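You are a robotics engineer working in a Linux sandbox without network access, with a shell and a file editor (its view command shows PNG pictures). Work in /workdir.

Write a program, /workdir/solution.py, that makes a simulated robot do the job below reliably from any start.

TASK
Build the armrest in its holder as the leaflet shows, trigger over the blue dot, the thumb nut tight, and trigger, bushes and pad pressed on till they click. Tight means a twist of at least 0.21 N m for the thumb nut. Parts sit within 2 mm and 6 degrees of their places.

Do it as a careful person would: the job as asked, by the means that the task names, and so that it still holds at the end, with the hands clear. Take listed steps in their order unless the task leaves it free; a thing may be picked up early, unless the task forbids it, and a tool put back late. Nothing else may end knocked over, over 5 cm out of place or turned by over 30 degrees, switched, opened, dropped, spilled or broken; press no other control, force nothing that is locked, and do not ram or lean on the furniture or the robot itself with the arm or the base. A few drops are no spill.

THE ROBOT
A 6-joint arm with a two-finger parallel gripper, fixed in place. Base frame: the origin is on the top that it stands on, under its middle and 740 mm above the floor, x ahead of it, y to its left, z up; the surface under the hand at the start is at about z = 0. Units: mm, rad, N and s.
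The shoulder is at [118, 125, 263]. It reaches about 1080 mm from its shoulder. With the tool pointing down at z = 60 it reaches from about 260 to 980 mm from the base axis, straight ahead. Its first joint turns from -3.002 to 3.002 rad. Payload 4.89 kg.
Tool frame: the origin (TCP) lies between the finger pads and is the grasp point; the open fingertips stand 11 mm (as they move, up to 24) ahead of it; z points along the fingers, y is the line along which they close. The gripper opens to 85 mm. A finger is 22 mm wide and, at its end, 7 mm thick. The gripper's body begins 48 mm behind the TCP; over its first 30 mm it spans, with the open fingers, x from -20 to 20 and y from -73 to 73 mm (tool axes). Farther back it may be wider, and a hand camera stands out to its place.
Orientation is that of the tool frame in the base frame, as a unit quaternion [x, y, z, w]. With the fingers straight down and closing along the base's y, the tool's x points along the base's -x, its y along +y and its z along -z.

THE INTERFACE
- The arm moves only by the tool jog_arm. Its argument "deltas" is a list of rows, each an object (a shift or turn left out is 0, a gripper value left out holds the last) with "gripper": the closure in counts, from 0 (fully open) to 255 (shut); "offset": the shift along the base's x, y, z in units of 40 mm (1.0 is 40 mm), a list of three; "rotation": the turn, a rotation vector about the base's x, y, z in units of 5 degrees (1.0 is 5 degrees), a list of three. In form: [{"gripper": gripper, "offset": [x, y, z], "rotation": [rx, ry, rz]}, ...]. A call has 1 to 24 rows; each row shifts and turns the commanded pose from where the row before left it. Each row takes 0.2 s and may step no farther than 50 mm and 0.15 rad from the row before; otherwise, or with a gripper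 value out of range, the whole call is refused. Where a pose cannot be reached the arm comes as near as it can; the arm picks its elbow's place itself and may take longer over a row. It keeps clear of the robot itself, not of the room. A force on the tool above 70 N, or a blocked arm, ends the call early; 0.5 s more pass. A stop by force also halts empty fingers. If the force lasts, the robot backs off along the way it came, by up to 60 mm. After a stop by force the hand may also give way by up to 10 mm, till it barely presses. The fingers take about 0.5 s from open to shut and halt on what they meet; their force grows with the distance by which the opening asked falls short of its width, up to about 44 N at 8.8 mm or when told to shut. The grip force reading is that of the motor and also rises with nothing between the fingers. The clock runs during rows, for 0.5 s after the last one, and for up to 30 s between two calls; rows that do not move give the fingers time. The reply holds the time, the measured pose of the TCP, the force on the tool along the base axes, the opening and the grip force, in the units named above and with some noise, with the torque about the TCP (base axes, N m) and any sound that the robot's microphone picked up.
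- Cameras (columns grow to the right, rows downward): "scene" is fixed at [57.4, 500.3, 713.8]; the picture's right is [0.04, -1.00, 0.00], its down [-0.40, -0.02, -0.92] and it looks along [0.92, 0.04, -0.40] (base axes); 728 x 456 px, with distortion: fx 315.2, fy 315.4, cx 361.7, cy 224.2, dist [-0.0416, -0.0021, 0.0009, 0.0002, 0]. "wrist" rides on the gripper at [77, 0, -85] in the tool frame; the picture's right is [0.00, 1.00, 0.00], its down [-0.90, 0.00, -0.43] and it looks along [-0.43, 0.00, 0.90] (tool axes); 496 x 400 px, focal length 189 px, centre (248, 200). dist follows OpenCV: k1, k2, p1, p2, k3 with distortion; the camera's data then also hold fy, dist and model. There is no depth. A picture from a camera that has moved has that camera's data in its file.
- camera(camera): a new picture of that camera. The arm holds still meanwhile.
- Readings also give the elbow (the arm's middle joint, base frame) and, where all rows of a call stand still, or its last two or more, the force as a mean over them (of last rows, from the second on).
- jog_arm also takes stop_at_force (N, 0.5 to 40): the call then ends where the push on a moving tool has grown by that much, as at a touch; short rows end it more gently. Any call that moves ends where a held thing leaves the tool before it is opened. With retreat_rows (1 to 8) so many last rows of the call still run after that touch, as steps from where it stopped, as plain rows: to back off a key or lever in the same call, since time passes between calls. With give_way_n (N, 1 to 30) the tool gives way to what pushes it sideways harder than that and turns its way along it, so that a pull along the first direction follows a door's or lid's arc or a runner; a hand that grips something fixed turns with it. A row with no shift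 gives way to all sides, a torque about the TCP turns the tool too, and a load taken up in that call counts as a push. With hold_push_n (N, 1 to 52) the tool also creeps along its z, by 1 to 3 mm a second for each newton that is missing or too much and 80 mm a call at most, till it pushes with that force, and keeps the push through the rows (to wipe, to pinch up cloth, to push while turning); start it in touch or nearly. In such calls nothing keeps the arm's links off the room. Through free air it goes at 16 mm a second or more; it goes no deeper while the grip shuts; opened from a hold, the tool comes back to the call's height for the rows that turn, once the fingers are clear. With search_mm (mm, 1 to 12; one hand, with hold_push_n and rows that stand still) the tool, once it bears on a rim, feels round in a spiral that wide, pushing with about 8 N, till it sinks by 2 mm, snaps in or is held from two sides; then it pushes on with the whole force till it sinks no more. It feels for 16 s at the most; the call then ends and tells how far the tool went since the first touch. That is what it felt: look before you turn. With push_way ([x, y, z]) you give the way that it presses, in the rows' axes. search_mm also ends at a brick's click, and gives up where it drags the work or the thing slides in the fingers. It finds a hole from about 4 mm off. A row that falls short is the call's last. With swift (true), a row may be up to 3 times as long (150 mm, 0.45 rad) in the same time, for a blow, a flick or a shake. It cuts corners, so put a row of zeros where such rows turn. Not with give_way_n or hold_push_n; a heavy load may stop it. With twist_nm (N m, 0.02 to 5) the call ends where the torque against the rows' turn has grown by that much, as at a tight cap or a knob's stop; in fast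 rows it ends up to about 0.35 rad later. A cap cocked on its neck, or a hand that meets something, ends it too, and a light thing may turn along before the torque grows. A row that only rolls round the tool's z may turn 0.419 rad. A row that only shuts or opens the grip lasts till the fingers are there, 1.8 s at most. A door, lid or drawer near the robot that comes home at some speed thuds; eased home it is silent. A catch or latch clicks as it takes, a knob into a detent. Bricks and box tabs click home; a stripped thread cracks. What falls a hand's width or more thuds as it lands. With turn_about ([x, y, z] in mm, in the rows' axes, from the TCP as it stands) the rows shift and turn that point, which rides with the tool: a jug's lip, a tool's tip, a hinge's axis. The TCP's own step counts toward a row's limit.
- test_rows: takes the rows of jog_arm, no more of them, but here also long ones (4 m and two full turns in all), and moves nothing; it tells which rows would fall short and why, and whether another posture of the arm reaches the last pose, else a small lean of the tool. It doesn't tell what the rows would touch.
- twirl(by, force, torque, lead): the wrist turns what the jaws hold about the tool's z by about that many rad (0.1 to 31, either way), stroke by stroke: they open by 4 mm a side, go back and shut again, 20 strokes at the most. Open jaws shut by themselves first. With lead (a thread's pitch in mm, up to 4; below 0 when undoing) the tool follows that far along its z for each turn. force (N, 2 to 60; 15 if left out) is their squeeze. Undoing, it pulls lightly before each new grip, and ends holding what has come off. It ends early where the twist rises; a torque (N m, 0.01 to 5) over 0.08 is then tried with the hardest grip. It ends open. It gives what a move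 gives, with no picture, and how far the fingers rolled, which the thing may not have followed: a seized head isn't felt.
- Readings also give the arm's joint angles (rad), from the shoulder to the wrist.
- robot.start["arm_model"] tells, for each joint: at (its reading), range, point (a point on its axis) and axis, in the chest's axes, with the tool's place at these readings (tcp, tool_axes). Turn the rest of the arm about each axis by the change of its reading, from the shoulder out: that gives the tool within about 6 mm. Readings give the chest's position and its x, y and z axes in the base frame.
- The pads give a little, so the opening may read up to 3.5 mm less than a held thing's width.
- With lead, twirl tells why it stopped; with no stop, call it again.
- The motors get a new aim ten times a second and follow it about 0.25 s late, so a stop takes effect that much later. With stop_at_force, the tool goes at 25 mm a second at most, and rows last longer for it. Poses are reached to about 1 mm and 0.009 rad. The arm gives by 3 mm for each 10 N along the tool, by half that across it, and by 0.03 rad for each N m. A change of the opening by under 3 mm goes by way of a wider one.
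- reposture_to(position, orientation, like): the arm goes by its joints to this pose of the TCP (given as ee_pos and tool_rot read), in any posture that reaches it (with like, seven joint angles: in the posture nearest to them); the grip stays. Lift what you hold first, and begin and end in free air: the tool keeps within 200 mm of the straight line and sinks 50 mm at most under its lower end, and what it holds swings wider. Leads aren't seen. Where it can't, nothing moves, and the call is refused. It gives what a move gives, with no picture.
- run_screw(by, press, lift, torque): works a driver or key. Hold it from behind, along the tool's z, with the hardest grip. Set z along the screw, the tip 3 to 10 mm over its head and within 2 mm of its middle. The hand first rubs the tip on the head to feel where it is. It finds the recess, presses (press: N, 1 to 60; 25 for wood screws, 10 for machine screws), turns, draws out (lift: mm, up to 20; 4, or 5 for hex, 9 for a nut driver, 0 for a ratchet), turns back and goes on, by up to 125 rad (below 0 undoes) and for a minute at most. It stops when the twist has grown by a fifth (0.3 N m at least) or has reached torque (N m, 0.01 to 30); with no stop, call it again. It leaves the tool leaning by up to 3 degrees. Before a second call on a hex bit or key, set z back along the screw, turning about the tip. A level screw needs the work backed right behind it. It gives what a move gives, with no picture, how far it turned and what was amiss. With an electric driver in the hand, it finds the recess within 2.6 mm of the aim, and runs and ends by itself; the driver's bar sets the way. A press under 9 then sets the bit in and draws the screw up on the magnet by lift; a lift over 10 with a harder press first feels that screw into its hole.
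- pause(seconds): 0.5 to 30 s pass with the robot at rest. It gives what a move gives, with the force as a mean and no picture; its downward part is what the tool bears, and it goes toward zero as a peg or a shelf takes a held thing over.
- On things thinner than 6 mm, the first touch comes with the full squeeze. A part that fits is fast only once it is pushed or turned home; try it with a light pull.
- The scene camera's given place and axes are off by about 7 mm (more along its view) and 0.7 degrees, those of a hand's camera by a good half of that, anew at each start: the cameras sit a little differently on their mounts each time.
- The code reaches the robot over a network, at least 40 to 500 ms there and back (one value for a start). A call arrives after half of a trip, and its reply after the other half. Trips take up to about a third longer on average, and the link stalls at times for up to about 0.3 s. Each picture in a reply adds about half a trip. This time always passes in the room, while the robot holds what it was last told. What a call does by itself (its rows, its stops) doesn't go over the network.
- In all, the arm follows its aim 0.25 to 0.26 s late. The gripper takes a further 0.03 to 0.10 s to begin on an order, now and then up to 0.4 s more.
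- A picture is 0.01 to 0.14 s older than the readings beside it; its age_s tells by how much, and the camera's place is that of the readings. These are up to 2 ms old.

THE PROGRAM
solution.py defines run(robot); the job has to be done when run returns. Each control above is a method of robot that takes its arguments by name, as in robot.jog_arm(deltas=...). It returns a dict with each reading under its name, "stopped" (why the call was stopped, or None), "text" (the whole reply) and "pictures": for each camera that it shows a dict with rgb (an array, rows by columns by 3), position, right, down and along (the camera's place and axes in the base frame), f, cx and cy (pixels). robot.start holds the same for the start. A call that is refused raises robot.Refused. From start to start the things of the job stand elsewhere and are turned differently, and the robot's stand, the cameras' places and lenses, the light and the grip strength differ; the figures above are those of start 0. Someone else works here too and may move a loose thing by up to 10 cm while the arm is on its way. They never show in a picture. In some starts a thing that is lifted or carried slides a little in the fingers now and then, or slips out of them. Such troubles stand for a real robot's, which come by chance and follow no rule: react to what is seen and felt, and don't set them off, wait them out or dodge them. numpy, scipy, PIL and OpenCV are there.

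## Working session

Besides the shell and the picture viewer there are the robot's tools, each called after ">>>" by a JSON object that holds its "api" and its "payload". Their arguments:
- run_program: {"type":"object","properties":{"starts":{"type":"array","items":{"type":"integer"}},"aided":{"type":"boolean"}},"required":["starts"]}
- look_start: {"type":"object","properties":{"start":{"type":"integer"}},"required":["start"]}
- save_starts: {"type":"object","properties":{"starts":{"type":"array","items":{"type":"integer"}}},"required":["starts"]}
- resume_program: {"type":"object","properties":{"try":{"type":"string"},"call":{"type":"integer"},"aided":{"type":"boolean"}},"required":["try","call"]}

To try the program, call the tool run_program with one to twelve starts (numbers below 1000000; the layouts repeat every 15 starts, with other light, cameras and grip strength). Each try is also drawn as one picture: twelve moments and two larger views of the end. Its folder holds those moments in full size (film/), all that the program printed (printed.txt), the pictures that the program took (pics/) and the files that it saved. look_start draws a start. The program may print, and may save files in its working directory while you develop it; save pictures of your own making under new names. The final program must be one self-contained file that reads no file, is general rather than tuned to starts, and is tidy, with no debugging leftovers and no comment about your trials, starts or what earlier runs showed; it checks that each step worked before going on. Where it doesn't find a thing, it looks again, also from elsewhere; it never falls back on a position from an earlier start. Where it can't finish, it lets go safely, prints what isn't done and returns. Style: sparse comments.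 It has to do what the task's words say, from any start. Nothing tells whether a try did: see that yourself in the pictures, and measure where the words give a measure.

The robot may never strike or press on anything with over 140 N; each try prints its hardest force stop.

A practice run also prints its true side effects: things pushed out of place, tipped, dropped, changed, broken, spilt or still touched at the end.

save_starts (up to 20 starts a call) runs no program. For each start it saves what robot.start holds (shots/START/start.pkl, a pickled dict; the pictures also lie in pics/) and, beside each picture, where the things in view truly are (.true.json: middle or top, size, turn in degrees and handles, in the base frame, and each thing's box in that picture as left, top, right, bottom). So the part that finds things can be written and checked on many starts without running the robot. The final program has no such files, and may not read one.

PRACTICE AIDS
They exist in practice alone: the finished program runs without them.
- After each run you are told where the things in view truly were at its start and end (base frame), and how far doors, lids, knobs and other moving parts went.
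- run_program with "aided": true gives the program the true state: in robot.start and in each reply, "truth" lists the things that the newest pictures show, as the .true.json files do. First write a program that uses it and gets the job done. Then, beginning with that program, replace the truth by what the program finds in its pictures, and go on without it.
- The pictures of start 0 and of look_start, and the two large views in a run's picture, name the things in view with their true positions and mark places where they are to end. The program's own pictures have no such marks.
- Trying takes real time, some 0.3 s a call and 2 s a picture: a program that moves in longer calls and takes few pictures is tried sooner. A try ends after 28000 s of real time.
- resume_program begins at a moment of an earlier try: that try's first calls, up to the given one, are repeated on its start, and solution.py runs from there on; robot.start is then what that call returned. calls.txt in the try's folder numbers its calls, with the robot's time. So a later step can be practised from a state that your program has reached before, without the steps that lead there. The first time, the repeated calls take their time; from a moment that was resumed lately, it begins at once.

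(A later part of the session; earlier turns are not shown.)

```bash
cd /workdir && cat src/c_arm.py src/g_grips.py
```

```text
# ---------------------------------------------------------------- the arm and its hand

SHOULDER = np.array([60.0, 0.0, 263.0])
UPPER_ARM, FOREARM, SIDE_STEP, WRIST_LINK, HAND_LENGTH = 425.0, 392.0, 134.0, 100.0, 242.0
JOINT_LOW = np.array([-2.3, -1.2, 0.13, -0.9, 0.35, -2.95])
JOINT_HIGH = np.array([2.3, 1.9, 2.84, 4.4, 2.79, 2.95])
DOWN = np.diag([-1.0, 1.0, -1.0])
CAMERA_MOUNT = pose([77, 0, -85], turn(Z * 90 * DEG) @ turn(-X * 25.5 * DEG))
OPENINGS = ([0, 60, 120, 170, 200, 215, 235, 255], [85.0, 65.2, 45.0, 27.9, 18.0, 13.1, 6.2, 0.0])
WIDE = 85.0


def spin(axis, angles):
    """Rotation matrices about one base axis, for an array of angles."""
    i, j = (axis + 1) % 3, (axis + 2) % 3
    R = np.zeros(np.shape(angles) + (3, 3))
    R[..., axis, axis] = 1
    R[..., i, i] = R[..., j, j] = np.cos(angles)
    R[..., j, i] = np.sin(angles)
    R[..., i, j] = -np.sin(angles)
    return R


def joints_for(T):
    """Joint angles for one or many tool poses, elbow up; NaN where out of reach."""
    R = T[..., :3, :3]
    w = T[..., :3, 3] - HAND_LENGTH * R[..., 2] - SHOULDER
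    with np.errstate(invalid="ignore"):
        reach = np.sqrt(w[..., 0] ** 2 + w[..., 1] ** 2 - SIDE_STEP ** 2)
        pan = np.arctan2(w[..., 1], w[..., 0]) - np.arctan2(SIDE_STEP, reach)
        M = spin(2, -pan) @ R
        sway = np.arcsin(np.clip(-M[..., 1, 2], -1, 1))
        pitch = np.arctan2(-M[..., 0, 2], -M[..., 2, 2])
        N = np.swapaxes(spin(1, pitch) @ spin(0, -sway) @ DOWN, -1, -2) @ M
        u, v = reach - WRIST_LINK * np.cos(pitch), w[..., 2] + WRIST_LINK * np.sin(pitch)
        elbow = np.arccos((u * u + v * v - UPPER_ARM ** 2 - FOREARM ** 2) / (2 * UPPER_ARM * FOREARM))
    lift = np.arctan2(u, v) - np.arctan2(FOREARM * np.sin(elbow), UPPER_ARM + FOREARM * np.cos(elbow))
    return np.stack([pan, lift, elbow, lift + elbow - pitch, sway + np.pi / 2,
                     np.arctan2(N[..., 1, 0], N[..., 0, 0])], -1)


def allowed(q):
    pitch = q[..., 1] + q[..., 2] - q[..., 3]
    return ((q > JOINT_LOW) & (q < JOINT_HIGH)).all(-1) & (pitch > -1.6) & (pitch < 1.0)


def arm_chain(q):
    """The tool pose and the elbow, forearm end, wrist corner and wrist centre, for joint angles."""
    pan, lift, bend, wrist, sway, roll = np.moveaxis(q, -1, 0)
    pitch, zero = lift + bend - wrist, np.zeros_like(pan)
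    elbow = UPPER_ARM * np.stack([np.sin(lift), zero, np.cos(lift)], -1)
    end = elbow + FOREARM * np.stack([np.sin(lift + bend), zero, np.cos(lift + bend)], -1)
    corner = end + SIDE_STEP * Y
    centre = corner + WRIST_LINK * np.stack([np.cos(pitch), zero, -np.sin(pitch)], -1)
    base = spin(2, pan)
    places = np.stack([elbow, end, corner, centre], -2) @ np.swapaxes(base, -1, -2) + SHOULDER
    T = np.zeros(pan.shape + (4, 4))
    T[..., :3, :3] = base @ spin(1, pitch) @ spin(0, np.pi / 2 - sway) @ DOWN @ spin(2, roll)
    T[..., :3, 3] = places[..., 3, :] + HAND_LENGTH * T[..., :3, 2]
    T[..., 3, 3] = 1
    return T, places


def arm_balls(q):
    """Balls that cover the forearm and the wrist."""
    elbow, end, corner, centre = np.moveaxis(arm_chain(q)[1], -2, 0)
    centres = [elbow + (end - elbow) * t for t in np.linspace(0, 1, 9)]
    centres += [end + (corner - end) * t for t in (-0.15, 0.35, 0.7, 1.0)]
    centres += [corner + (centre - corner) * t for t in (-0.2, 0.5)] + [elbow + corner - end]
    return np.stack(centres, -2), np.array([66] + [50] * 8 + [52, 48, 48, 52] + [50, 48, 70], float)


def fingertip(width):
    """How far the fingertips stand ahead of the TCP."""
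    return np.sqrt(57.5 ** 2 - (width / 2 - 5.7) ** 2) - 33.4


def finger_joints(width):
    """The inner knuckle, the outer knuckle and the driver's end of one finger, as (y, z)."""
    tip = fingertip(width)
    swing = np.arctan2(tip + 33.4, width / 2 - 5.7) - np.arctan2(44, 37)
    driver = [30.6 + 31.5 * np.cos(swing) + 3.7 * np.sin(swing), -83.5 + 31.5 * np.sin(swing) - 3.7 * np.cos(swing)]
    return np.array([[width / 2 + 7.5, tip - 44.5], [width / 2 + 25.5, tip - 51], driver])


def hand_balls(width):
    """Balls that cover the hand, in the tool frame, and a flag for those of the pads."""
    half, tip = width / 2, fingertip(width)
    inner, outer, driver = finger_joints(width)
    pad = [(x, half + y, tip, 0) for x in (-11, -5.5, 0, 5.5, 11) for y in (0, 7.5)]
    pad += [(x, half + 3.75, tip - z, 3.75) for x in (-7.4, -2.5, 2.5, 7.4) for z in (3.75, 9, 15, 21, 27, 34)]
    finger = [(x, half + y, tip - z, 4) for x in (-3.7, 3.7) for y, z in [(7.5, 8), (9, 15), (10, 23), (10.5, 32)]]
    for t in np.linspace(0, 1, 5):
        finger += [(x * (8 + 4.5 * min(1, 3 * t)), *(inner + t * ([13.2, -77.5] - inner)), 7) for x in (-1, 0, 1)]
        finger += [(x, *(outer + t * (driver - outer)), 7.5) for x in (-6.5, 6.5)]
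    finger += [(0, *((inner + outer) / 2), 8), (0, *((driver + [30.6, -83.5]) / 2), 12)]
    body = [(x, y, -57, 9) for x in (-8, 8) for y in (-12, 0, 12)] + [(0, y, -76, 24) for y in (-14, 14)]
    body += [(0, 0, z, 41) for z in (-112, -135)] + [(0, 0, z, 44) for z in (-165, -195, -225, -255)]
    body += [(83, 0, -95, 27), (55, 0, -112, 11)] + [(-41, y, z, 17) for y in (-14, 14) for z in (-86, -112)]
    one_side = np.array(pad + finger)
    balls = np.vstack([one_side, one_side * [1, -1, 1, 1], body])
    is_pad = np.arange(len(one_side)) < len(pad)
    return balls[:, :3], balls[:, 3], np.concatenate([is_pad, is_pad, np.zeros(len(body), bool)])


def hand_outlines(width):
    """Corner sets of the convex pieces of the hand that its camera sees."""
    half, tip = width / 2, fingertip(width)
    inner, outer, driver = finger_joints(width)

    def link(ends):
        return np.array([[s * x, y, z] for (cy, cz), x in ends for y, z in circle(6, cy, cz, 8) for s in (-1, 1)])

    pieces = [np.array(list(itertools.product((-11, 11), (half, half + 7.5), (tip - 37.5, tip)))),
              np.array([[x, half + y, tip - z] for x in (-7.5, 7.5) for y, z in [(7, 2), (11, 2), (15, 25), (7, 42)]]),
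              link([(inner, 14), (inner + 0.25 * ([13.2, -77.5] - inner), 19.5), ((13.2, -77.5), 19.5)]),
              link([(outer, 13.5), (driver, 13.5)]), link([(inner, 8), (outer, 8), (driver, 8)])]
    body = np.array([[12, -18, -48], [12, 18, -48], [12, -32, -62], [12, 32, -62], [30, -35, -85], [30, 35, -85]])
    return pieces + [p * [1, -1, 1] for p in pieces] + [body]


def counts_for(width):
    return int(round(np.interp(width, OPENINGS[1][::-1], OPENINGS[0][::-1])))


class Setback(Exception):
    """A step did not go as planned."""


class Arm:
    """Moves the robot and keeps its newest readings, in the frame of the hand camera's data."""

    def __init__(self, robot):
        self.robot = robot
        self.counts = 0
        self.offsets = []
        self.offset = np.zeros(3)
        self.clicks = 0
        self.note(robot.start)

    def note(self, reply):
        self.reply = reply
        self.tool = pose(reply["ee_pos"] + self.offset, Rotation.from_quat(reply["tool_rot"]).as_matrix())
        self.force, self.torque = np.array(reply.get("mean force", reply["ft_force"])), np.array(reply["torque"])
        self.width = reply["width"]
        self.stopped = reply["stopped"] or ("out of reach" if "out of reach" in reply["text"] else None)

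    def call(self, control, **arguments):
        try:
            reply = getattr(self.robot, control)(**arguments)
        except self.robot.Refused as refusal:
            raise Setback(f"{control} was refused: {refusal}") from refusal
        heard = reply["text"].partition("heard:")[2].partition("\n")[0]
        self.clicks += heard.count("snap") + heard.count("click")
        return reply

    @property
    def place(self):
        return self.tool[:3, 3]

    @property
    def joints(self):
        return joints_for(self.tool)

    def picture(self):
        picture = self.call("camera", camera="wrist")["pictures"]["wrist"]
        stated = np.array(picture["position"]) - self.tool[:3, :3] @ CAMERA_MOUNT[:3, 3]
        self.offsets.append(stated - self.reply["ee_pos"])
        self.offset = np.median(self.offsets, 0)
        self.tool[:3, 3] = self.reply["ee_pos"] + self.offset
        return picture

    def row(self, shift=(0, 0, 0), rotation=(0, 0, 0)):
        return {"gripper": self.counts, "offset": [float(v) / 40 for v in shift],
                "rotation": [float(v) / (5 * DEG) for v in rotation]}

    def rows_through(self, poses, step=45.0, angle=0.14):
        rows = []
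        for a, b in zip([self.tool] + list(poses), poses):
            shift, rotation = b[:3, 3] - a[:3, 3], turn_of(b[:3, :3] @ a[:3, :3].T)
            count = int(np.ceil(max(norm(shift) / step, norm(rotation) / angle, 1e-3)))
            rows += [self.row(shift / count, rotation / count)] * count
        return rows

    def run(self, rows, **options):
        """Runs the rows and tells whether all of them ran."""
        for i in range(0, len(rows), 24):
            self.note(self.call("jog_arm", deltas=rows[i:i + 24], **options))
            if self.stopped:
                return False
        return True

    def move(self, goal, step=45.0, rest=0, **options):
        return self.run(self.rows_through([goal], step) + [self.row()] * rest, **options)

    def shift(self, offset, step=45.0, rest=0, **options):
        return self.move(shifted(self.tool, offset), step, rest, **options)

    def rest(self, rows=3, **options):
        return self.run([self.row()] * rows, **options)

    def settle(self, goal):
        """Creeps up to a pose. Each move ends a little at random, so later steps are damped more."""
        for gain in (1.0, 0.5, 0.35):
            shift, rotation = goal[:3, 3] - self.place, turn_of(goal[:3, :3] @ self.tool[:3, :3].T)
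            gain = 1.0 if norm(shift) > 2.5 else gain
            self.run([self.row(gain * shift, gain * rotation)] + [self.row()] * (gain == 1))

    def relax(self):
        """Gives way till nothing presses on the tool."""
        for _ in range(3):
            push = np.where(np.abs(self.force) > [1.5, 1.5, 2.5], self.force, 0) * [0.15, 0.15, 0.33]
            push[2] = max(push[2], 0)
            if not push.any():
                break
            self.run([self.row(push), self.row(), self.row()])

    def twirl(self, **options):
        self.note(self.call("twirl", **options))
        self.counts = counts_for(self.width)

    def open_to(self, width):
        self.counts = counts_for(width)
        self.rest(1)


# ---------------------------------------------------------------- planning grips

class Grip:
    """A way to hold a part. The fingers lean from straight down about their closing line, reach past the
    point by depth and may stand aside of it. An exact grip is good enough to build the part in."""

    def __init__(self, kind, point, closing, width, lean, depth, aside, cost, exact):
        approach = turn(closing * lean * DEG) @ -Z
        axes = np.column_stack([np.cross(closing, approach), closing, approach])
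        self.pose = pose(point + approach * (depth - fingertip(width)) + aside * axes[:, 0], axes)
        self.kind, self.point, self.width, self.cost, self.exact = kind, np.array(point), width, cost, exact

    def clears(self, width, distances):
        centres, radii, _ = hand_balls(width)
        points = spread(np.array([backed(self.pose, distance) for distance in distances]), centres)
        return (self.kind.shape.distance(points.reshape(-1, 3)).reshape(points.shape[:2]) - radii).min() > 0.3

    def openings(self):
        """The openings with which the hand gets round the part itself, each with a cost."""
        options = [(min(WIDE, self.width + spare), cost) for spare, cost in [(18, 0), (11, 0.5), (6, 2)]]
        fits = self.clears(self.width + 2, [0])
        return [(width, cost) for width, cost in options if fits and self.clears(width, [0, 10, 22, 35])]

    def squared(self, held):
        """The part's pose in the tool frame once the fingers have centred it."""
        point = apply(held, self.point)
        return shifted(turned(held, turn_of(turn_between(held[:3, :3] @ self.pose[:3, 1], Y)), point), -Y * point[1])


def grips_for(kind):
    """Points, depths and side steps come as {value: cost}."""

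    def family(closing, width, points, depths, asides=None, limit=105, exact=-1, cost=0.0):
        options = itertools.product(points.items(), depths.items(), (asides or {0: 0}).items(),
                                    range(-limit, limit + 1, 15), (1, -1) if kind.symmetry == 1 else (1,))
        return [Grip(kind, [x, 0, z], side * closing, width, lean, depth, aside, cost + c1 + c2 + c3,
                     abs(lean) <= exact and abs(x) < 30 and not (aside and kind is NUT))
                for ((x, z), c1), (depth, c2), (aside, c3), lean, side in options]

    def along(xs, z, step):
        return {(x, z): abs(x) / step for x in xs}

    edge = {0: 0, -5.5: 1, 5.5: 1}
    if kind is COLUMN:
        return [grip for closing, width, cost in [(Y, 21, 0), (X, 46, 0.2)] for grip in
                family(closing, width, {(0, 105): 0}, {15: 0, 6: 1.5}, None, 90, 60, cost)
                + family(closing, width, {(0, 85): 1, (0, 60): 1}, {6: 0, 2: 1}, None, 90, 60, cost)]
    if kind is SLEEVE:
        grips = family(Y, 44, along([-28, 0, 25, 50], 80, 40), {10: 0, 3: 1.5}, None, 180, 45)
        for closing, width in [(Y, 33.5), (X, 57.5)]:
            grips += family(closing, width, {(0, 25): 1, (0, 45): 0}, {8: 0, 0: 1}, None, 180, cost=3)
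        for a in range(0, 180, 15):
            grips += family(turn(Z * a * DEG) @ Y, 8, {(0, 102): 0}, {6: 0}, None, 90, cost=4)
        return grips
    if kind is TRIGGER:
        return (family(Y, 24, {(0, 39): 0}, {3.5: 0, 1: 1.5}, edge, 180, 15)
                + family(X, 18, {(0, 39): 0}, {3.5: 0, 1: 1.5}, edge, 180, 15, 0.3)
                + family(Y, 16, {(0, 18): 0}, {3: 0, 0: 1}, edge, 180, cost=2)
                + family(X, 12, {(0, 18): 0}, {3: 0, 0: 1}, edge, 180, cost=2))
    if kind is PLUNGER:
        return family(Y, 12, {(0, 8): 0}, {3.5: 0, 1.5: 1.5}, {0: 0, -4: 0.7, 4: 0.7, -7.5: 1.5, 7.5: 1.5}, 105, 105)
    if kind is RING:
        return family(Y, 36, {(0, 2): 0}, {9: 0, 3.5: 1, 1.2: 2.5, -1: 4}, edge, 45, 30)
    if kind is WASHER:
        return family(Y, 24, {(0, 1.25): 0}, {7: 0, 3: 1, 0.7: 2.5, -1.5: 4}, edge, 45, 30)
    if kind is NUT:
        return family(Y, 28, {(0, 6): 0}, {3.5: 0, 1: 1, -1.5: 2.5}, edge, 90, 0)
    if kind is BUSH:
        return family(Y, 30, {(0, 8): 0}, {4: 0, 1: 1, -2: 2.5}, edge, 90, 15)
    if kind is PLATE:
        return family(Y, 44, along([0, -15, 15, -35, 35, -55, 55], 3.5, 40), {2.5: 0, -0.5: 1.5, -3.5: 3}, None, 180, 30)
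    return family(Y, 56, along([0, -25, 25, -50, 50, -75, 75], 14, 40), {9: 0, 3: 1, -3: 2.5}, None, 90, 15)


GRIPS = {kind: grips_for(kind) for kind in PARTS}
WEIGHTS = {COLUMN: 2.1, SLEEVE: 1.7, PLATE: 3.0, PAD: 1.5}


def discomfort(tools):
    """A cost for tool poses that lean or are near the ends of the arm's range; infinite beyond them."""
    q, lean = joints_for(tools), np.arccos(np.clip(-tools[..., 2, 2], -1, 1)) / (30 * DEG)
    cost = 3 * np.maximum(0, 0.45 - q[..., 2]) + np.maximum(0, np.abs(q[..., 5]) - 2.2) + 0.15 * np.abs(q[..., 5])
    return np.where(allowed(q), cost + lean + 0.3 * lean ** 2, np.inf)


def reach_costs(kind, grips, poses, rise):
    """For each pose of a part and each grip: the discomfort, and a cost for the weight's leverage."""
    tools = poses[:, None] @ np.array([grip.pose for grip in grips])
    cost = np.maximum.reduce([discomfort(t) for t in (tools, shifted(tools, rise * Z), backed(tools, 35))])
    levers = (kind.shape.middle - np.array([grip.point for grip in grips])) @ np.swapaxes(poses[:, :3, :3], 1, 2)
    return cost + WEIGHTS.get(kind, 0.2) * np.abs(np.sum(np.cross(levers, Z) * tools[..., :3, 1], -1)) / 40


def crowding_costs(room, thing, grip, poses, costs, rise):
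    """Adds a cost for what stands round the hand at each pose of the part; gives the opening to use too."""
    tools, total, opening = poses @ grip.pose, np.full(len(poses), np.inf), np.zeros(len(poses))
    live = np.flatnonzero(np.isfinite(costs))
    for lift in (0, rise / 3, rise):
        if len(live):
            live = live[room.hand_gap(shifted(tools[live], lift * Z), grip.width, [thing], 2.0) > 0.3]
    for width, extra in grip.openings if len(live) else []:
        some = live[total[live] > costs[live] + extra + 0.5]
        for back in (0, 10, 22, 35):
            if len(some):
                some = some[room.hand_gap(backed(tools[some], back), width, [thing], 2.0) > 0.3]
        if len(some):
            cost = costs[some] + extra + 0.7 * (5 - room.hand_gap(shifted(tools[some], 5 * Z), width, [thing], 5.0))
            cost += 0.2 * (8 - room.hand_gap(shifted(tools[some], 45 * Z), width, [thing], 8.0).clip(0))
            better = cost < total[some]
            total[some[better]], opening[some[better]] = cost[better], width
    return total, opening


Plan = collections.namedtuple("Plan", "cost grip start opening goal release")


def plan_move(room, thing, grips, goals, extra=0.0, rise=25.0):
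    """The best way to take a part and bring it down at one of the goals, each with an extra cost; or None."""
    kind, T, goals = thing.kind, thing.pose, np.array(goals)
    if kind.symmetry == 0:
        T = T @ pose(R=turn(Z * np.arctan2(T[2, 1], T[2, 0])))
    starts = T @ kind.twins
    taking = reach_costs(kind, grips, starts, 25.0) + [grip.cost for grip in grips]
    giving = reach_costs(kind, grips, goals, rise) + np.reshape(extra, (-1, 1))
    bounds, best = taking.min(0) + giving.min(0), None
    for k in np.argsort(bounds):
        if not bounds[k] < (best.cost - 0.5 if best else np.inf):
            break
        take, openings = crowding_costs(room, thing, grips[k], starts, taking[:, k], 25.0)
        if take.min() + giving[:, k].min() < (best.cost if best else np.inf):
            give, releases = crowding_costs(room, thing, grips[k], goals, giving[:, k], rise)
            rolls = [np.nan_to_num(joints_for(poses @ grips[k].pose)[:, 5]) for poses in (starts, goals)]
            total = take[:, None] + give + 0.1 * np.abs(rolls[0][:, None] - rolls[1])
            i, j = np.unravel_index(total.argmin(), total.shape)
            if total[i, j] < (best.cost if best else np.inf):
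                best = Plan(total[i, j], grips[k], starts[i], openings[i], goals[j], releases[j])
    return best


def free_spots(room, thing, count=2):
    """Places on the table that are easy to reach and have room for a part and the hand round it."""
    spots = room.table.grid(30.0)
    clear = np.min([other.distance(spots + Z * z, 250.0) - 50 * (other.kind in (HOLDER, LEAFLET))
                    for other in room.things + [room.stand] if other is not thing for z in (8, 80)], 0)
    radius = thing.shape.radius
    cost = (((norm(spots) - 620) / 120) ** 2 + norm(spots - thing.middle) / 400 + np.maximum(0, radius + 15 - clear)
            + np.maximum(0, 120 + 0.3 * radius - clear) / 8 + np.maximum(0, radius + 70 - room.table.inset(spots)) / 8)
    found = []
    for _ in range(count):
        found.append(spots[cost.argmin()])
        cost[norm(spots - found[-1]) < 150] = np.inf
    return found


def resting_goals(room, thing, rests):
    """Poses in the open, with a cost for a drop and for a heading that is far from the holder's."""
    goals = np.array([shifted(pose(R=turn(Z * yaw * DEG)) @ rest, spot + Z * lift) for lift in (0.5, 3.0)
                      for spot in free_spots(room, thing) for rest in rests for yaw in range(0, 360, 20)])
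    askew = 1 - np.cos(thing.kind.symmetry * angle_between(goals[:, :3, 0], room.one(HOLDER).pose[:3, 0]))
    return goals, np.repeat([0.0, 1.5], len(goals) // 2) + 0.4 * askew


def plan_aside(room, thing):
    """A way to put a part down in the open: upright if that can be done, or else as nearly so as can be."""
    kind = thing.kind
    uprightness = [round(abs(rest[2, 2]) if kind.reversible else rest[2, 2]) for rest in kind.rests]
    for level in sorted(set(uprightness), reverse=True):
        rests = [rest for rest, value in zip(kind.rests, uprightness) if value == level]
        plan = plan_move(room, thing, GRIPS[kind], *resting_goals(room, thing, rests))
        if plan:
            return plan
    return None


def plan_drag(room, thing):
    """Two tool poses between which the shut fingers hook a far part's top edge and draw it nearer; or None."""
    outward, points = (thing.middle - SHOULDER) * [1, 1, 0], apply(thing.pose, thing.shape.points)
    if norm(outward) < 900:
        return None
    found = []
    for share, veer in itertools.product((-0.75, -0.5, 0, 0.5, 0.75), range(-45, 46, 15)):
        spot = apply(thing.pose, thing.shape.middle + share * thing.shape.high[0] * X)
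        out = turn(Z * veer * DEG) @ unit(outward)
        side, near = np.cross(Z, out), points[norm(points - spot) < 70]
        front = points[np.abs((points - spot) @ side) < 12]
        stroke = 0
        while stroke < 120 and room.gaps(near - out * (stroke + 30) + 14 * Z, 0.0, [thing]).min() > 0:
            stroke += 30
        for lean, roll, bite in itertools.product((25, 35, 45, 55), range(0, 360, 90), (9, 5)) if stroke else []:
            R = turn(-side * lean * DEG) @ np.column_stack([-out, side, -Z])
            edge = front[np.argmin(front @ R[:, 0])]
            place = edge - side * ((edge - spot) @ side) - R[:, 0] * (7.5 if roll % 180 else 11)
            tool = pose(place + R[:, 2] * (bite - fingertip(0)), R @ turn(Z * roll * DEG))
            cost = discomfort(tool) + abs(veer) / 40 - stroke / 30 - 2 * abs(share) - bite / 4
            found.append((cost, tool, -out * stroke))
    for cost, tool, stroke in sorted(found, key=lambda entry: entry[0])[:150]:
        way = np.array([shifted(tool, t * stroke) for t in np.linspace(0, 1, 8)] + [shifted(tool, 20 * Z)])
        if np.isfinite(cost) and room.hand_gap(way, 0.0, [thing]).min() > 2 and room.hand_gap(way[-1:], 0.0)[0] > 2:
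            return way[0], way[-2]
    return None
```

```bash
cd /workdir && cat src/h_worker.py src/i_job.py
```

```text
# ---------------------------------------------------------------- looking and handling

TALLEST_PART = 135.0
LIKELY, SURE = 0.45, 0.72
SURVEY_ORDER = [CARTON, TIN, PAD, SLEEVE, HOLDER, PLATE, COLUMN, RING, BUSH, BUSH, NUT, TRIGGER, PLUNGER, PLUNGER, WASHER]


class Worker:
    def __init__(self, robot):
        self.robot, self.arm = robot, Arm(robot)
        self.room, self.lens = Room(), Lens()
        self.load = self.plan = None
        self.lost_at = {}

    def go(self, goal):
        path = plan_path(self.room, self.arm.tool, goal, self.arm.width, self.load)
        if path is None:
            raise Setback("there is no clear way for the arm")
        if not self.arm.run(self.arm.rows_through(path)):
            self.check_grip()
            raise Setback("the arm was stopped on its way: " + self.arm.stopped)
        self.check_grip()

    def rise(self, height):
        q = raised(self.arm.tool, height)
        if self.arm.place[2] < height and q is not None:
            self.go(arm_chain(q)[0])

    def look(self):
        return View(self.arm.picture(), self.lens, self.arm.width)

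    def look_from(self, tools):
        views = []
        for tool in tools:
            try:
                self.go(tool)
            except Setback:
                if self.arm.stopped:
                    self.arm.relax()
                continue
            views.append(self.look())
            self.watch(views[-1:], BYSTANDERS)
        return views

    def look_around(self, target, distance, count):
        if self.arm.counts:
            self.open_wide()
        views = []
        for _ in range(2):
            rays = [unit(view.eye - target) for view in views]
            views += self.look_from(plan_views(self.room, self.arm.tool, target, distance, count - len(views),
                                               self.arm.width, rays))
            if len(views) == count:
                break
            distance += 60
        if len(views) < 2:
            raise Setback("there is no room to look")
        return views

    def open_wide(self):
        for back in (0, 20, 45):
            tool = backed(self.arm.tool, back)
            if self.room.hand_gap(tool[None], WIDE)[0] > 6:
                self.arm.counts = 0
                self.arm.move(tool, step=20)
                return

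    def tour(self, points, height, farthest, count, inset=-50.0):
        room = self.room
        return self.look_from(plan_survey(room, self.arm.tool, points, height, farthest, count, self.arm.width, inset))

    def overview(self):
        """Finds the table and the walls from high up."""
        arm, room, first = self.arm, self.room, self.robot.start["pictures"]
        views = [View(first["wrist"], self.lens, arm.width), View(first["scene"], Lens(), None)]
        room.table, room.unknown_below = Table(views), 270.0
        spots = room.table.grid(40.0)
        awkward = np.abs(norm(spots - SHOULDER * X) - 560) + 2 * np.maximum(0, 280 - room.table.inset(spots))
        arm.shift(Z * max(0, 330 - arm.place[2]))
        arm.shift(spots[awkward.argmin()] + 400 * Z - arm.place)
        views.append(self.look())
        room.table = Table(views)
        room.walls = room.table.walls(views)
        high = views[2:] + self.tour(room.table.grid(50.0), 580, 1300, 4, inset=110.0)
        room.table = Table(high if len(high) > 2 else views)
        room.walls = room.table.walls(high if len(high) > 2 else views)
        return high

    def clutter(self, views):
        """The places on the table that no picture shows to be bare."""
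        room = self.room
        spots = room.table.grid(20.0)
        spots = spots[(room.table.inset(spots) > 70) & (norm(spots) < 1200)]
        seen = [seen_at(view, ndimage.binary_erosion(view.green, np.ones((7, 7))), spots) for view in views]
        spots = spots[~np.any([green & shown for green, shown in seen], 0)]
        for thing in room.things + [room.stand]:
            spots = spots[thing.distance(spots + Z * (70 if thing is room.stand else 1)) > 15]
        return spots

    def survey(self):
        """Finds all that stands on the table, and learns how the hand camera really sits."""
        room, doubtful = self.room, []

        def enter(finder, kind):
            thing, merit = finder.search(kind)
            if merit > LIKELY:
                room.things.append(thing)
                finder.explain(thing)
                if merit < SURE and kind in PARTS:
                    doubtful.append(thing)

        views = self.overview()
        enter(Finder(views, room), LEAFLET)
        room.unknown_below = TALLEST_PART
        low = self.tour(self.clutter(views), 265, 560, 11)
        views += low
        for kind in BOARDS:
            enter(Finder(views, room), kind)
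            fit(room.loose(BOARDS), views, (10, 6, 4, 3, 2, 2), LEVEL, room.things, self.lens)
        self.watch(low, BYSTANDERS)
        finder = Finder(views, room)
        for kind in SURVEY_ORDER:
            enter(finder, kind)
        holder = room.one(HOLDER) or self.seek(HOLDER)
        room.unknown_below = 0.0
        close = self.look_around(holder.middle, 190, 4)
        fit([holder] + room.loose(BOARDS), views + close, (5, 3, 2, 2), LEVEL, room.things, self.lens)
        self.watch(close, PARTS)
        for thing in doubtful:
            if not self.recognise(thing, self.look_at(thing)):
                room.things.remove(thing)
        return close

    def watch(self, views, kinds, skip=None):
        """Keeps the places of loose things up to date with what new pictures show of them."""
        room = self.room
        for thing in room.loose(kinds):
            near = [view for view in views if norm(view.eye - thing.middle) < min(650, 25 * thing.shape.radius)]
            found, total = edge_tally(thing, near, room.things)
            if thing is skip or total < 25 or found > 0.55 * total:
                continue
            first = thing.pose
            if len(near) > 1 and thing.kind in PARTS:
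                fit_lying(thing, near, reaches_for(thing, near), room.things)
            else:
                fit([thing], near, (8, 5, 3, 2), LEVEL, room.things)
            if edge_support(thing, near, room.things) > max(0.4, found / total + 0.05):
                continue
            thing.pose = first
            if found < 0.2 * total:
                moved, merit = Finder(near, room, [thing]).search(thing.kind, thing.middle, 130, 3)
                if merit > SURE + 0.1:
                    thing.pose = moved.pose

    def look_at(self, thing, count=2):
        return self.look_around(thing.middle, 115 + 0.6 * thing.shape.radius, count)

    def recognise(self, thing, views):
        """Fits a thing to close pictures, however it lies there, and tells whether it is in them."""
        finder, kind = Finder(views, self.room, [thing]), thing.kind
        found = [finder.judge(kind, thing.pose), finder.search(kind, thing.middle, 15 + 0.3 * kind.shape.radius, 4)]
        if max(merit for _, merit in found) < SURE + 0.1:
            found.append(finder.search(kind, thing.middle, 140))
        best, merit = max(found, key=lambda entry: entry[1])
        if merit > SURE:
            thing.pose = best.pose
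        return merit > SURE

    def study(self, thing):
        """Takes close pictures of a loose part to learn its exact pose, and returns them."""
        for _ in range(3):
            last = thing.middle
            views = self.look_at(thing)
            self.watch(views, PARTS, thing)
            if not self.recognise(thing, views):
                self.lose(thing, last)
                break
            if norm(thing.middle - last) < 30:
                return views
        raise Setback(f"the {thing.kind.name} is not where it was")

    def lose(self, thing, place):
        self.room.things.remove(thing)
        self.lost_at[thing.kind] = place * [1, 1, 0]

    def seek(self, kind):
        """Looks for a thing where it was last, then round there, then all over the table."""
        room, place = self.room, self.lost_at.pop(kind, None)
        floor = min(TALLEST_PART, 25 + 2 * kind.shape.radius)
        spots = room.table.grid(40.0)
        rounds = [(spots[norm(spots) < 1200], 14)]
        if place is not None:
            rounds = [(None, 3), (spots[norm(spots - place) < 300], 6)] + rounds
        for points, count in rounds:
            self.rise(floor + 90)
            room.unknown_below = floor
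            try:
                views = self.look_around(place, floor + 190, count) if points is None else self.tour(points, 265, 560, count)
            finally:
                room.unknown_below = 0.0
            finder = Finder(views, room)
            for _ in range(3):
                thing, merit = finder.search(kind)
                if merit < LIKELY:
                    break
                room.things.append(thing)
                if self.recognise(thing, self.look_at(thing)):
                    return thing
                room.things.remove(thing)
                finder.explain(thing)
        raise Setback(f"the {kind.name} is not to be found")

    def take(self, thing, plan, views):
        """Grips a part, after a last look at it."""
        arm, room, grip = self.arm, self.room, plan.grip
        thing.pose = plan.start
        self.go(backed(thing.pose @ grip.pose, 35))
        arm.open_to(plan.opening)
        view = self.look()
        found, total = edge_tally(thing, [view], room.things)
        if total > 25 and found < 0.15 * total:
            raise Setback(f"the {thing.kind.name} has moved")
        fit([thing], views + [view], (2.5, 2), stiffness([2, 2, 0.1], [0.1, 0.1, 2]), room.things)
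        tool = thing.pose @ grip.pose
        arm.move(backed(tool, 30), rest=1)
        arm.move(backed(tool, 2), step=5, stop_at_force=6)
        if norm(arm.place - tool[:3, 3]) > 4.5:
            arm.move(backed(tool, 35), step=12)
            raise Setback(f"the fingers met something on the way to the {thing.kind.name}")
        arm.settle(tool)
        if np.ptp(thing.corners[:, 2]) < 5 and room.hand_gap(tool[None], grip.width, [thing])[0] < 1.5:
            arm.open_to(grip.width + 6)
            arm.rest(4, hold_push_n=4)
        held = grip.squared(inverse(arm.tool) @ thing.pose)
        arm.open_to(0)
        arm.rest(2)
        if not -4.5 < arm.width - grip.width < 2.5:
            arm.open_to(plan.opening)
            arm.move(backed(tool, 35), step=12)
            raise Setback(f"the fingers missed the {thing.kind.name}")
        self.load, self.plan = (thing, held), plan

    def lift(self):
        self.arm.shift(25 * Z, step=8, stop_at_force=20)
        self.check_grip()

    def check_grip(self):
        if self.load:
            thing, held = self.load
            thing.pose = self.arm.tool @ held
            if "left the tool" in (self.arm.stopped or "") or self.arm.width < 0.5 * self.plan.grip.width:
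                self.load = None
                self.lose(thing, thing.middle)
                raise Setback(f"the {thing.kind.name} slipped out of the fingers")

    def check_load(self):
        """Sees how the part now sits between the fingers; it may have slid down or swung."""
        self.check_grip()
        (thing, held), view = self.load, self.look()
        closing = view.tool[:3, 1]
        across = unit(np.cross(closing, Z))
        axes = np.column_stack([across, closing, np.cross(across, closing)])
        first, found = view.tool @ held, []
        pivot = apply(first, self.plan.grip.point)

        def attempt(slide, swing, shifts, turns):
            thing.pose = shifted(turned(first, closing * swing * DEG, pivot), -Z * slide)
            fit([thing], [view], (4, 3, 2), stiffness(shifts, turns, axes), self.room.things)
            doubt = 0.06 * (shifts[2] > 1) + 0.003 * abs(slide) + 0.002 * abs(swing)
            found.append((edge_support(thing, [view], self.room.things) - doubt, thing.pose))

        attempt(0, 0, [0.3, 0.1, 0.3], [0.2, 1, 0.3])
        for slide in (-4, 3, 7, 11, 16)[thing.kind is PAD:]:
            attempt(slide, 0, [0.3, 0.1, 3], [0.2, 1, 0.3])
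        if max(merit for merit, _ in found) < 0.36:
            for slide, swing in itertools.product((0, 6, 13), (-50, -35, -22, -12, -5, 5, 12, 22, 35, 50)):
                attempt(slide, swing, [2, 0.1, 3], [0.2, 5, 0.3])
        thing.pose = max(found, key=lambda entry: entry[0])[1]
        self.load = thing, inverse(view.tool) @ thing.pose
        return view

    def carry(self, goal):
        """Brings the held part to a pose, and returns a picture of it there."""
        for _ in range(3):
            self.go(goal @ inverse(self.load[1]))
            view = self.check_load()
            if norm((self.load[0].corners - apply(goal, self.load[0].shape.corners))[:, :2]).max() < 8:
                break
        return view

    def let_go(self):
        arm, (thing, held) = self.arm, self.load
        arm.relax()
        thing.pose, self.load = arm.tool @ held, None
        arm.open_to(self.plan.release)
        arm.move(backed(arm.tool, 35), step=12)

    def put_down(self, goal):
        self.carry(shifted(goal, HOVER * Z))
        self.arm.move(shifted(goal, 12 * Z) @ inverse(self.load[1]), rest=1)
        self.arm.shift(-15 * Z, step=3, stop_at_force=4)
        self.check_grip()
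        thing = self.load[0]
        self.let_go()
        thing.moves += 1

    def set_aside(self, thing, views=None, depth=0):
        """Puts a part down in the open, or works toward that; tells whether anything could be done."""
        views = views or self.study(thing)
        plan = plan_aside(self.room, thing)
        if plan is None:
            return (self.clear_way(thing, thing.middle, lambda room: plan_aside(room, thing), depth) or self.drag(thing)
                    or self.clear_way(thing, thing.middle, lambda room: plan_drag(room, thing), depth))
        self.take(thing, plan, views)
        self.lift()
        self.put_down(plan.goal)
        return True

    def drag(self, thing):
        arm, ends = self.arm, plan_drag(self.room, thing)
        if ends:
            arm.open_to(0)
            self.go(shifted(ends[0], 20 * Z))
            arm.move(shifted(ends[0], -4 * Z), step=3, stop_at_force=2)
            arm.move(ends[1], step=5, stop_at_force=25)
            thing.pose = shifted(thing.pose, 0.5 * (arm.place - ends[0][:3, 3]) * [1, 1, 0])
            arm.shift(45 * Z, step=12)
        return bool(ends)

    def clear_way(self, thing, place, planner, depth=0):
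        """Sets aside the part near this place without which there would be a plan, if there is one."""
        near = [other for other in self.room.loose() if other is not thing and other.distance(place[None], 200.0) < 130]
        near.sort(key=lambda other: other.distance(place[None], 200.0)[0])
        for gone in [[other] for other in near] + [near] if near and depth < 2 else []:
            if planner(self.room.changed(without=gone)):
                return self.set_aside(gone[0], depth=depth + 1)
        return False


# ---------------------------------------------------------------- the job

# Where a part goes on its base; the height over its seat at which it meets its hole or pin; the height
# from which it may be left to drop; the force that presses it home, if it clicks.
Seat = collections.namedtuple("Seat", "kind base x z entry drop press")
LEAFLET_STEPS = [
    Seat(COLUMN, HOLDER, 0, 8, 32, 0, 0),
    Seat(SLEEVE, HOLDER, 0, 57, 71, 0, 0),
    Seat(TRIGGER, SLEEVE, WINDOW_X, 53, 34, 0, 12),
    Seat(PLUNGER, SLEEVE, -PLUNGER_X, 78.3, 8.7, 5, 0),
    Seat(PLUNGER, SLEEVE, PLUNGER_X, 78.3, 8.7, 5, 0),
    Seat(RING, SLEEVE, 0, 87, 25, 8, 0),
    Seat(PLATE, SLEEVE, 0, 91, 21, 3, 0),
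    Seat(WASHER, SLEEVE, 0, 98, 14, 6, 0),
    Seat(NUT, SLEEVE, 0, 100.3, 11.7, 0, 0),
    Seat(BUSH, PLATE, -PIN_X, 7, 11, 0, 20),
    Seat(BUSH, PLATE, PIN_X, 7, 11, 0, 20),
    Seat(PAD, PLATE, 0, 5.5, 17.5, 0, 25),
]
THREAD_LENGTH, THREAD_LEAD, TIGHT = 6.4, 1.25, 0.3
WOBBLE = stiffness([1.5, 1.5, 0.2], [0.4, 0.4, 1.5])


class Job(Worker):
    def __init__(self, robot):
        super().__init__(robot)
        self.to_do = list(LEAFLET_STEPS)
        self.dot_seen = False

    def place_of(self, seat):
        """The pose of a part in its seat; as it will be, if its base is not built in yet."""
        base = self.room.one(seat.base)
        if seat.base is HOLDER or base and base.built_in:
            return base.pose @ pose([seat.x, 0, seat.z])
        return self.place_of(next(s for s in LEAFLET_STEPS if s.kind is seat.base)) @ pose([seat.x, 0, seat.z])

    def find_dot(self, views):
        """Turns the holder's x toward the blue dot, if the pictures show it."""
        holder = self.room.one(HOLDER)
        blue = Evidence("blue", views, [np.zeros_like(view.green) for view in views])
        spot = at_height(circle(4, DOT_X, count=8), HOLDER_PLATE_TOP)
        ways = [holder.pose, holder.pose @ HALF_TURN]
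        scores = [blue.at(apply(T, spot)).mean() for T in ways]
        covered = any(thing.distance(apply(T, spot)).min() < 10 for thing in self.room.loose([TRIGGER]) for T in ways)
        if abs(scores[0] - scores[1]) > 0.3 and not covered:
            holder.pose, self.dot_seen = ways[np.argmax(scores)], True

    def gets_shut_in(self, thing):
        """Whether the armrest, by the time that it needs this part, stands over it or bars the way to it."""
        room, kinds = self.room, [seat.kind for seat in self.to_do]
        if thing.distance(room.one(HOLDER).middle[None], 300.0)[0] > 220 and norm(thing.middle - SHOULDER) < 850:
            return False
        earlier = self.to_do[:kinds.index(thing.kind)]
        ghosts = [Thing(seat.kind, self.place_of(seat)) for seat in earlier]
        later = room.changed(without=room.loose([seat.kind for seat in earlier]), adding=ghosts)
        above = np.concatenate([apply(thing.pose, SKINS[thing.kind]) + Z * z for z in range(10, 170, 12)])
        if any(ghost.distance(above).min() < 8 for ghost in ghosts):
            return True
        then, now = plan_aside(later, thing), plan_aside(room, thing)
        return then is None or now is not None and then.cost > now.cost + 2.5

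    def clear_site(self):
        """Sets aside the parts that would be hard to get at later on."""
        room, middle = self.room, self.room.one(HOLDER).middle
        kinds = {seat.kind for seat in self.to_do} - {self.to_do[0].kind}
        for thing in sorted(room.loose(kinds), key=lambda thing: norm(thing.middle - middle)):
            for _ in range(5):
                if thing not in room.things or thing.moves > 1 or not (self.gets_shut_in(thing) and self.set_aside(thing)):
                    break

    def plan_build(self, room, thing, seat):
        lifts, twins = np.unique(np.linspace(0, seat.drop, 3)), seat.kind.twins
        goals = [shifted(T, lift * Z) for lift in lifts for T in self.place_of(seat) @ twins]
        grips = [grip for grip in GRIPS[seat.kind] if grip.exact]
        return plan_move(room, thing, grips, goals, np.repeat(0.12 * lifts, len(twins)), seat.entry + HOVER)

    def follow(self, base, views):
        """The armrest has some play in its holder: refits the base, and moves what is built with it."""
        room, before = self.room, base.pose
        if base.kind is not HOLDER:
            fit([base], views, (4, 3, 2), WOBBLE, room.things)
            if edge_support(base, views, room.things) < 0.35:
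                base.pose = before
            for thing in room.things:
                if thing.built_in and thing is not base:
                    thing.pose = base.pose @ inverse(before) @ thing.pose

    def height(self, seat):
        """How far the held part is over its seat."""
        self.check_grip()
        return self.load[0].middle[2] - apply(self.place_of(seat), seat.kind.shape.middle)[2]

    def feel_in(self, seat, target):
        """Lowers the held part to this height over its seat, feeling for the hole if it meets a rim."""
        arm, down = self.arm, [0, 0, -1]
        stop = THREAD_LENGTH * (seat.kind is NUT)
        enough = stop + seat.drop + 2.5
        for push in (8, 14, None):
            arm.shift(-Z * (self.height(seat) - (target or stop - 2)), step=4, stop_at_force=4)
            if enough < self.height(seat) < seat.entry - 3:
                self.check_load()
            if self.height(seat) < enough:
                return True
            if self.height(seat) > seat.entry + 3 or push is None:
                return False
            arm.rest(2, hold_push_n=max(push, seat.press), search_mm=3, push_way=down)
            if self.height(seat) < enough:
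                return True
            arm.relax()

    def insert(self, seat):
        arm, base = self.arm, self.room.one(seat.base)
        relative = inverse(self.place_of(seat)) @ self.plan.goal
        target = round((apply(relative, seat.kind.shape.middle) - seat.kind.shape.middle)[2], 1)

        def over(height):
            return shifted(self.place_of(seat) @ relative, (height - target) * Z)

        for _ in range(3):
            self.follow(base, [self.carry(over(seat.entry + HOVER))])
            arm.move(over(seat.entry + 9) @ inverse(self.load[1]), step=10, rest=1)
            self.follow(base, [self.check_load()])
            arm.settle(over(seat.entry + 5) @ inverse(self.load[1]))
            if self.feel_in(seat, target):
                return
            arm.relax()
            arm.shift(Z * (seat.entry + HOVER - self.height(seat)), step=10)
        raise Setback(f"the {seat.kind.name} does not go into its place")

    def press_home(self, seat):
        """Presses the held part on, harder each time, till it has clicked."""
        for share in (1, 1.5, 2):
            self.arm.rest(5, hold_push_n=min(50, share * seat.press), push_way=[0, 0, -1])
            if self.arm.clicks:
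                break
        self.let_go()
        return self.arm.clicks > 0

    def tighten(self, seat):
        """Runs the held nut down its thread till it takes the full twist."""
        arm, (thing, _) = self.arm, self.load
        arm.relax()
        self.load = None
        for _ in range(5):
            arm.twirl(by=18, force=15, torque=TIGHT, lead=THREAD_LEAD)
            if arm.stopped:
                break
        tight = "rose to the torque" in (arm.stopped or "")
        arm.shift(35 * Z, step=12)
        return tight

    def is_at(self, thing, wanted, above=0.0):
        """Whether a part has this pose, or stands no more than so much straight above it."""
        kind = thing.kind
        off = thing.middle - apply(wanted, kind.shape.middle)
        askew = min(norm(turn_of((inverse(wanted) @ thing.pose @ twin)[:3, :3])) for twin in kind.twins)
        if kind.symmetry == 0:
            askew = min(angle_between(thing.up, side * wanted[:3, 2]) for side in (1, -1)[:1 + kind.reversible])
        slack = 3.5 if kind is PAD else 1.8
        self.last_check = off, askew / DEG
        return norm(off[:2]) < 2.5 and -slack < off[2] < above + slack and askew < 5 * DEG

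    def sits(self, thing, seat):
        """Looks whether a part is in its seat."""
        room, kind = self.room, seat.kind
        thing.pose = self.place_of(seat)
        views = self.look_at(thing)
        self.follow(room.one(seat.base), views)
        thing.pose = wanted = self.place_of(seat)
        fit([thing], views, (4, 3, 2), stiffness([3, 3, 3], [1.5, 1.5, 5]), room.things)
        return self.is_at(thing, wanted) and edge_support(thing, views, room.things) > 0.33

    def try_step(self, seat):
        """One go at a step of the leaflet. It may only bring the part nearer; tells whether the step is done."""
        room, holder, kind = self.room, self.room.one(HOLDER), seat.kind
        for lost in list(self.lost_at):
            self.seek(lost)
        if kind is SLEEVE and not self.dot_seen:
            self.find_dot(self.look_at(holder, 4))
            if not self.dot_seen:
                self.set_aside(min(room.loose(), key=lambda thing: norm(thing.middle - holder.middle)))
                return False
        if kind in (COLUMN, SLEEVE, PLATE):
            self.clear_site()
        place = self.place_of(seat)
        thing = min(room.loose([kind]) or [self.seek(kind)], key=lambda thing: norm(thing.middle - place[:3, 3]))
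        views = self.study(thing)
        started = self.is_at(thing, place, THREAD_LENGTH if kind is NUT else 0)
        done = started and kind is not NUT and (self.arm.clicks > 0 or not seat.press)
        if not done:
            plan = self.plan_build(room, thing, seat)
            if plan is None:
                if not (thing.moves and self.clear_way(thing, place[:3, 3], lambda r: self.plan_build(r, thing, seat))
                        or self.set_aside(thing, views)):
                    raise Setback(f"the hand cannot get at the {kind.name}")
                return False
            self.take(thing, plan, views)
            if not started:
                self.lift()
                self.insert(seat)
            fast = self.tighten(seat) if kind is NUT else self.press_home(seat) if seat.press else self.let_go() is None
            done = self.sits(thing, seat) and fast
        thing.built_in = done
        return done

    def recover(self):
        """Frees the hand after a setback: what it holds is put down in the open, or else where it is."""
        arm, room = self.arm, self.room
        arm.relax()
        if self.load:
            thing, held = self.load
            grip = copy.copy(self.plan.grip)
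            grip.pose = inverse(held)
            try:
                goals, extra = resting_goals(room, thing, thing.kind.rests[:1])
                costs = reach_costs(thing.kind, [grip], goals, 25.0)[:, 0] + extra
                costs = crowding_costs(room, thing, grip, goals, costs, 25.0)[0]
                self.put_down(goals[costs.argmin()])
            except Setback:
                if self.load:
                    arm.shift(-Z * arm.place[2], step=5, stop_at_force=4)
                    self.let_go()

    def build(self):
        self.find_dot(self.survey())
        while self.to_do:
            self.do_step(self.to_do[0])
            self.to_do.pop(0)

    def do_step(self, seat):
        trouble, self.arm.clicks = f"the {seat.kind.name} does not sit right", 0
        for _ in range(12):
            try:
                if self.try_step(seat):
                    return
            except (Setback, ValueError) as setback:
                trouble = str(setback)
                self.recover()
        raise Setback(trouble)


def run(robot):
    job = Job(robot)
    try:
        job.build()
        print("The armrest is built.")
    except Exception as trouble:
        print(f"Stopped: {trouble}. Not built in:", ", ".join(seat.kind.name for seat in job.to_do))
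    with contextlib.suppress(Setback):
        job.recover()
        job.rise(300)
```

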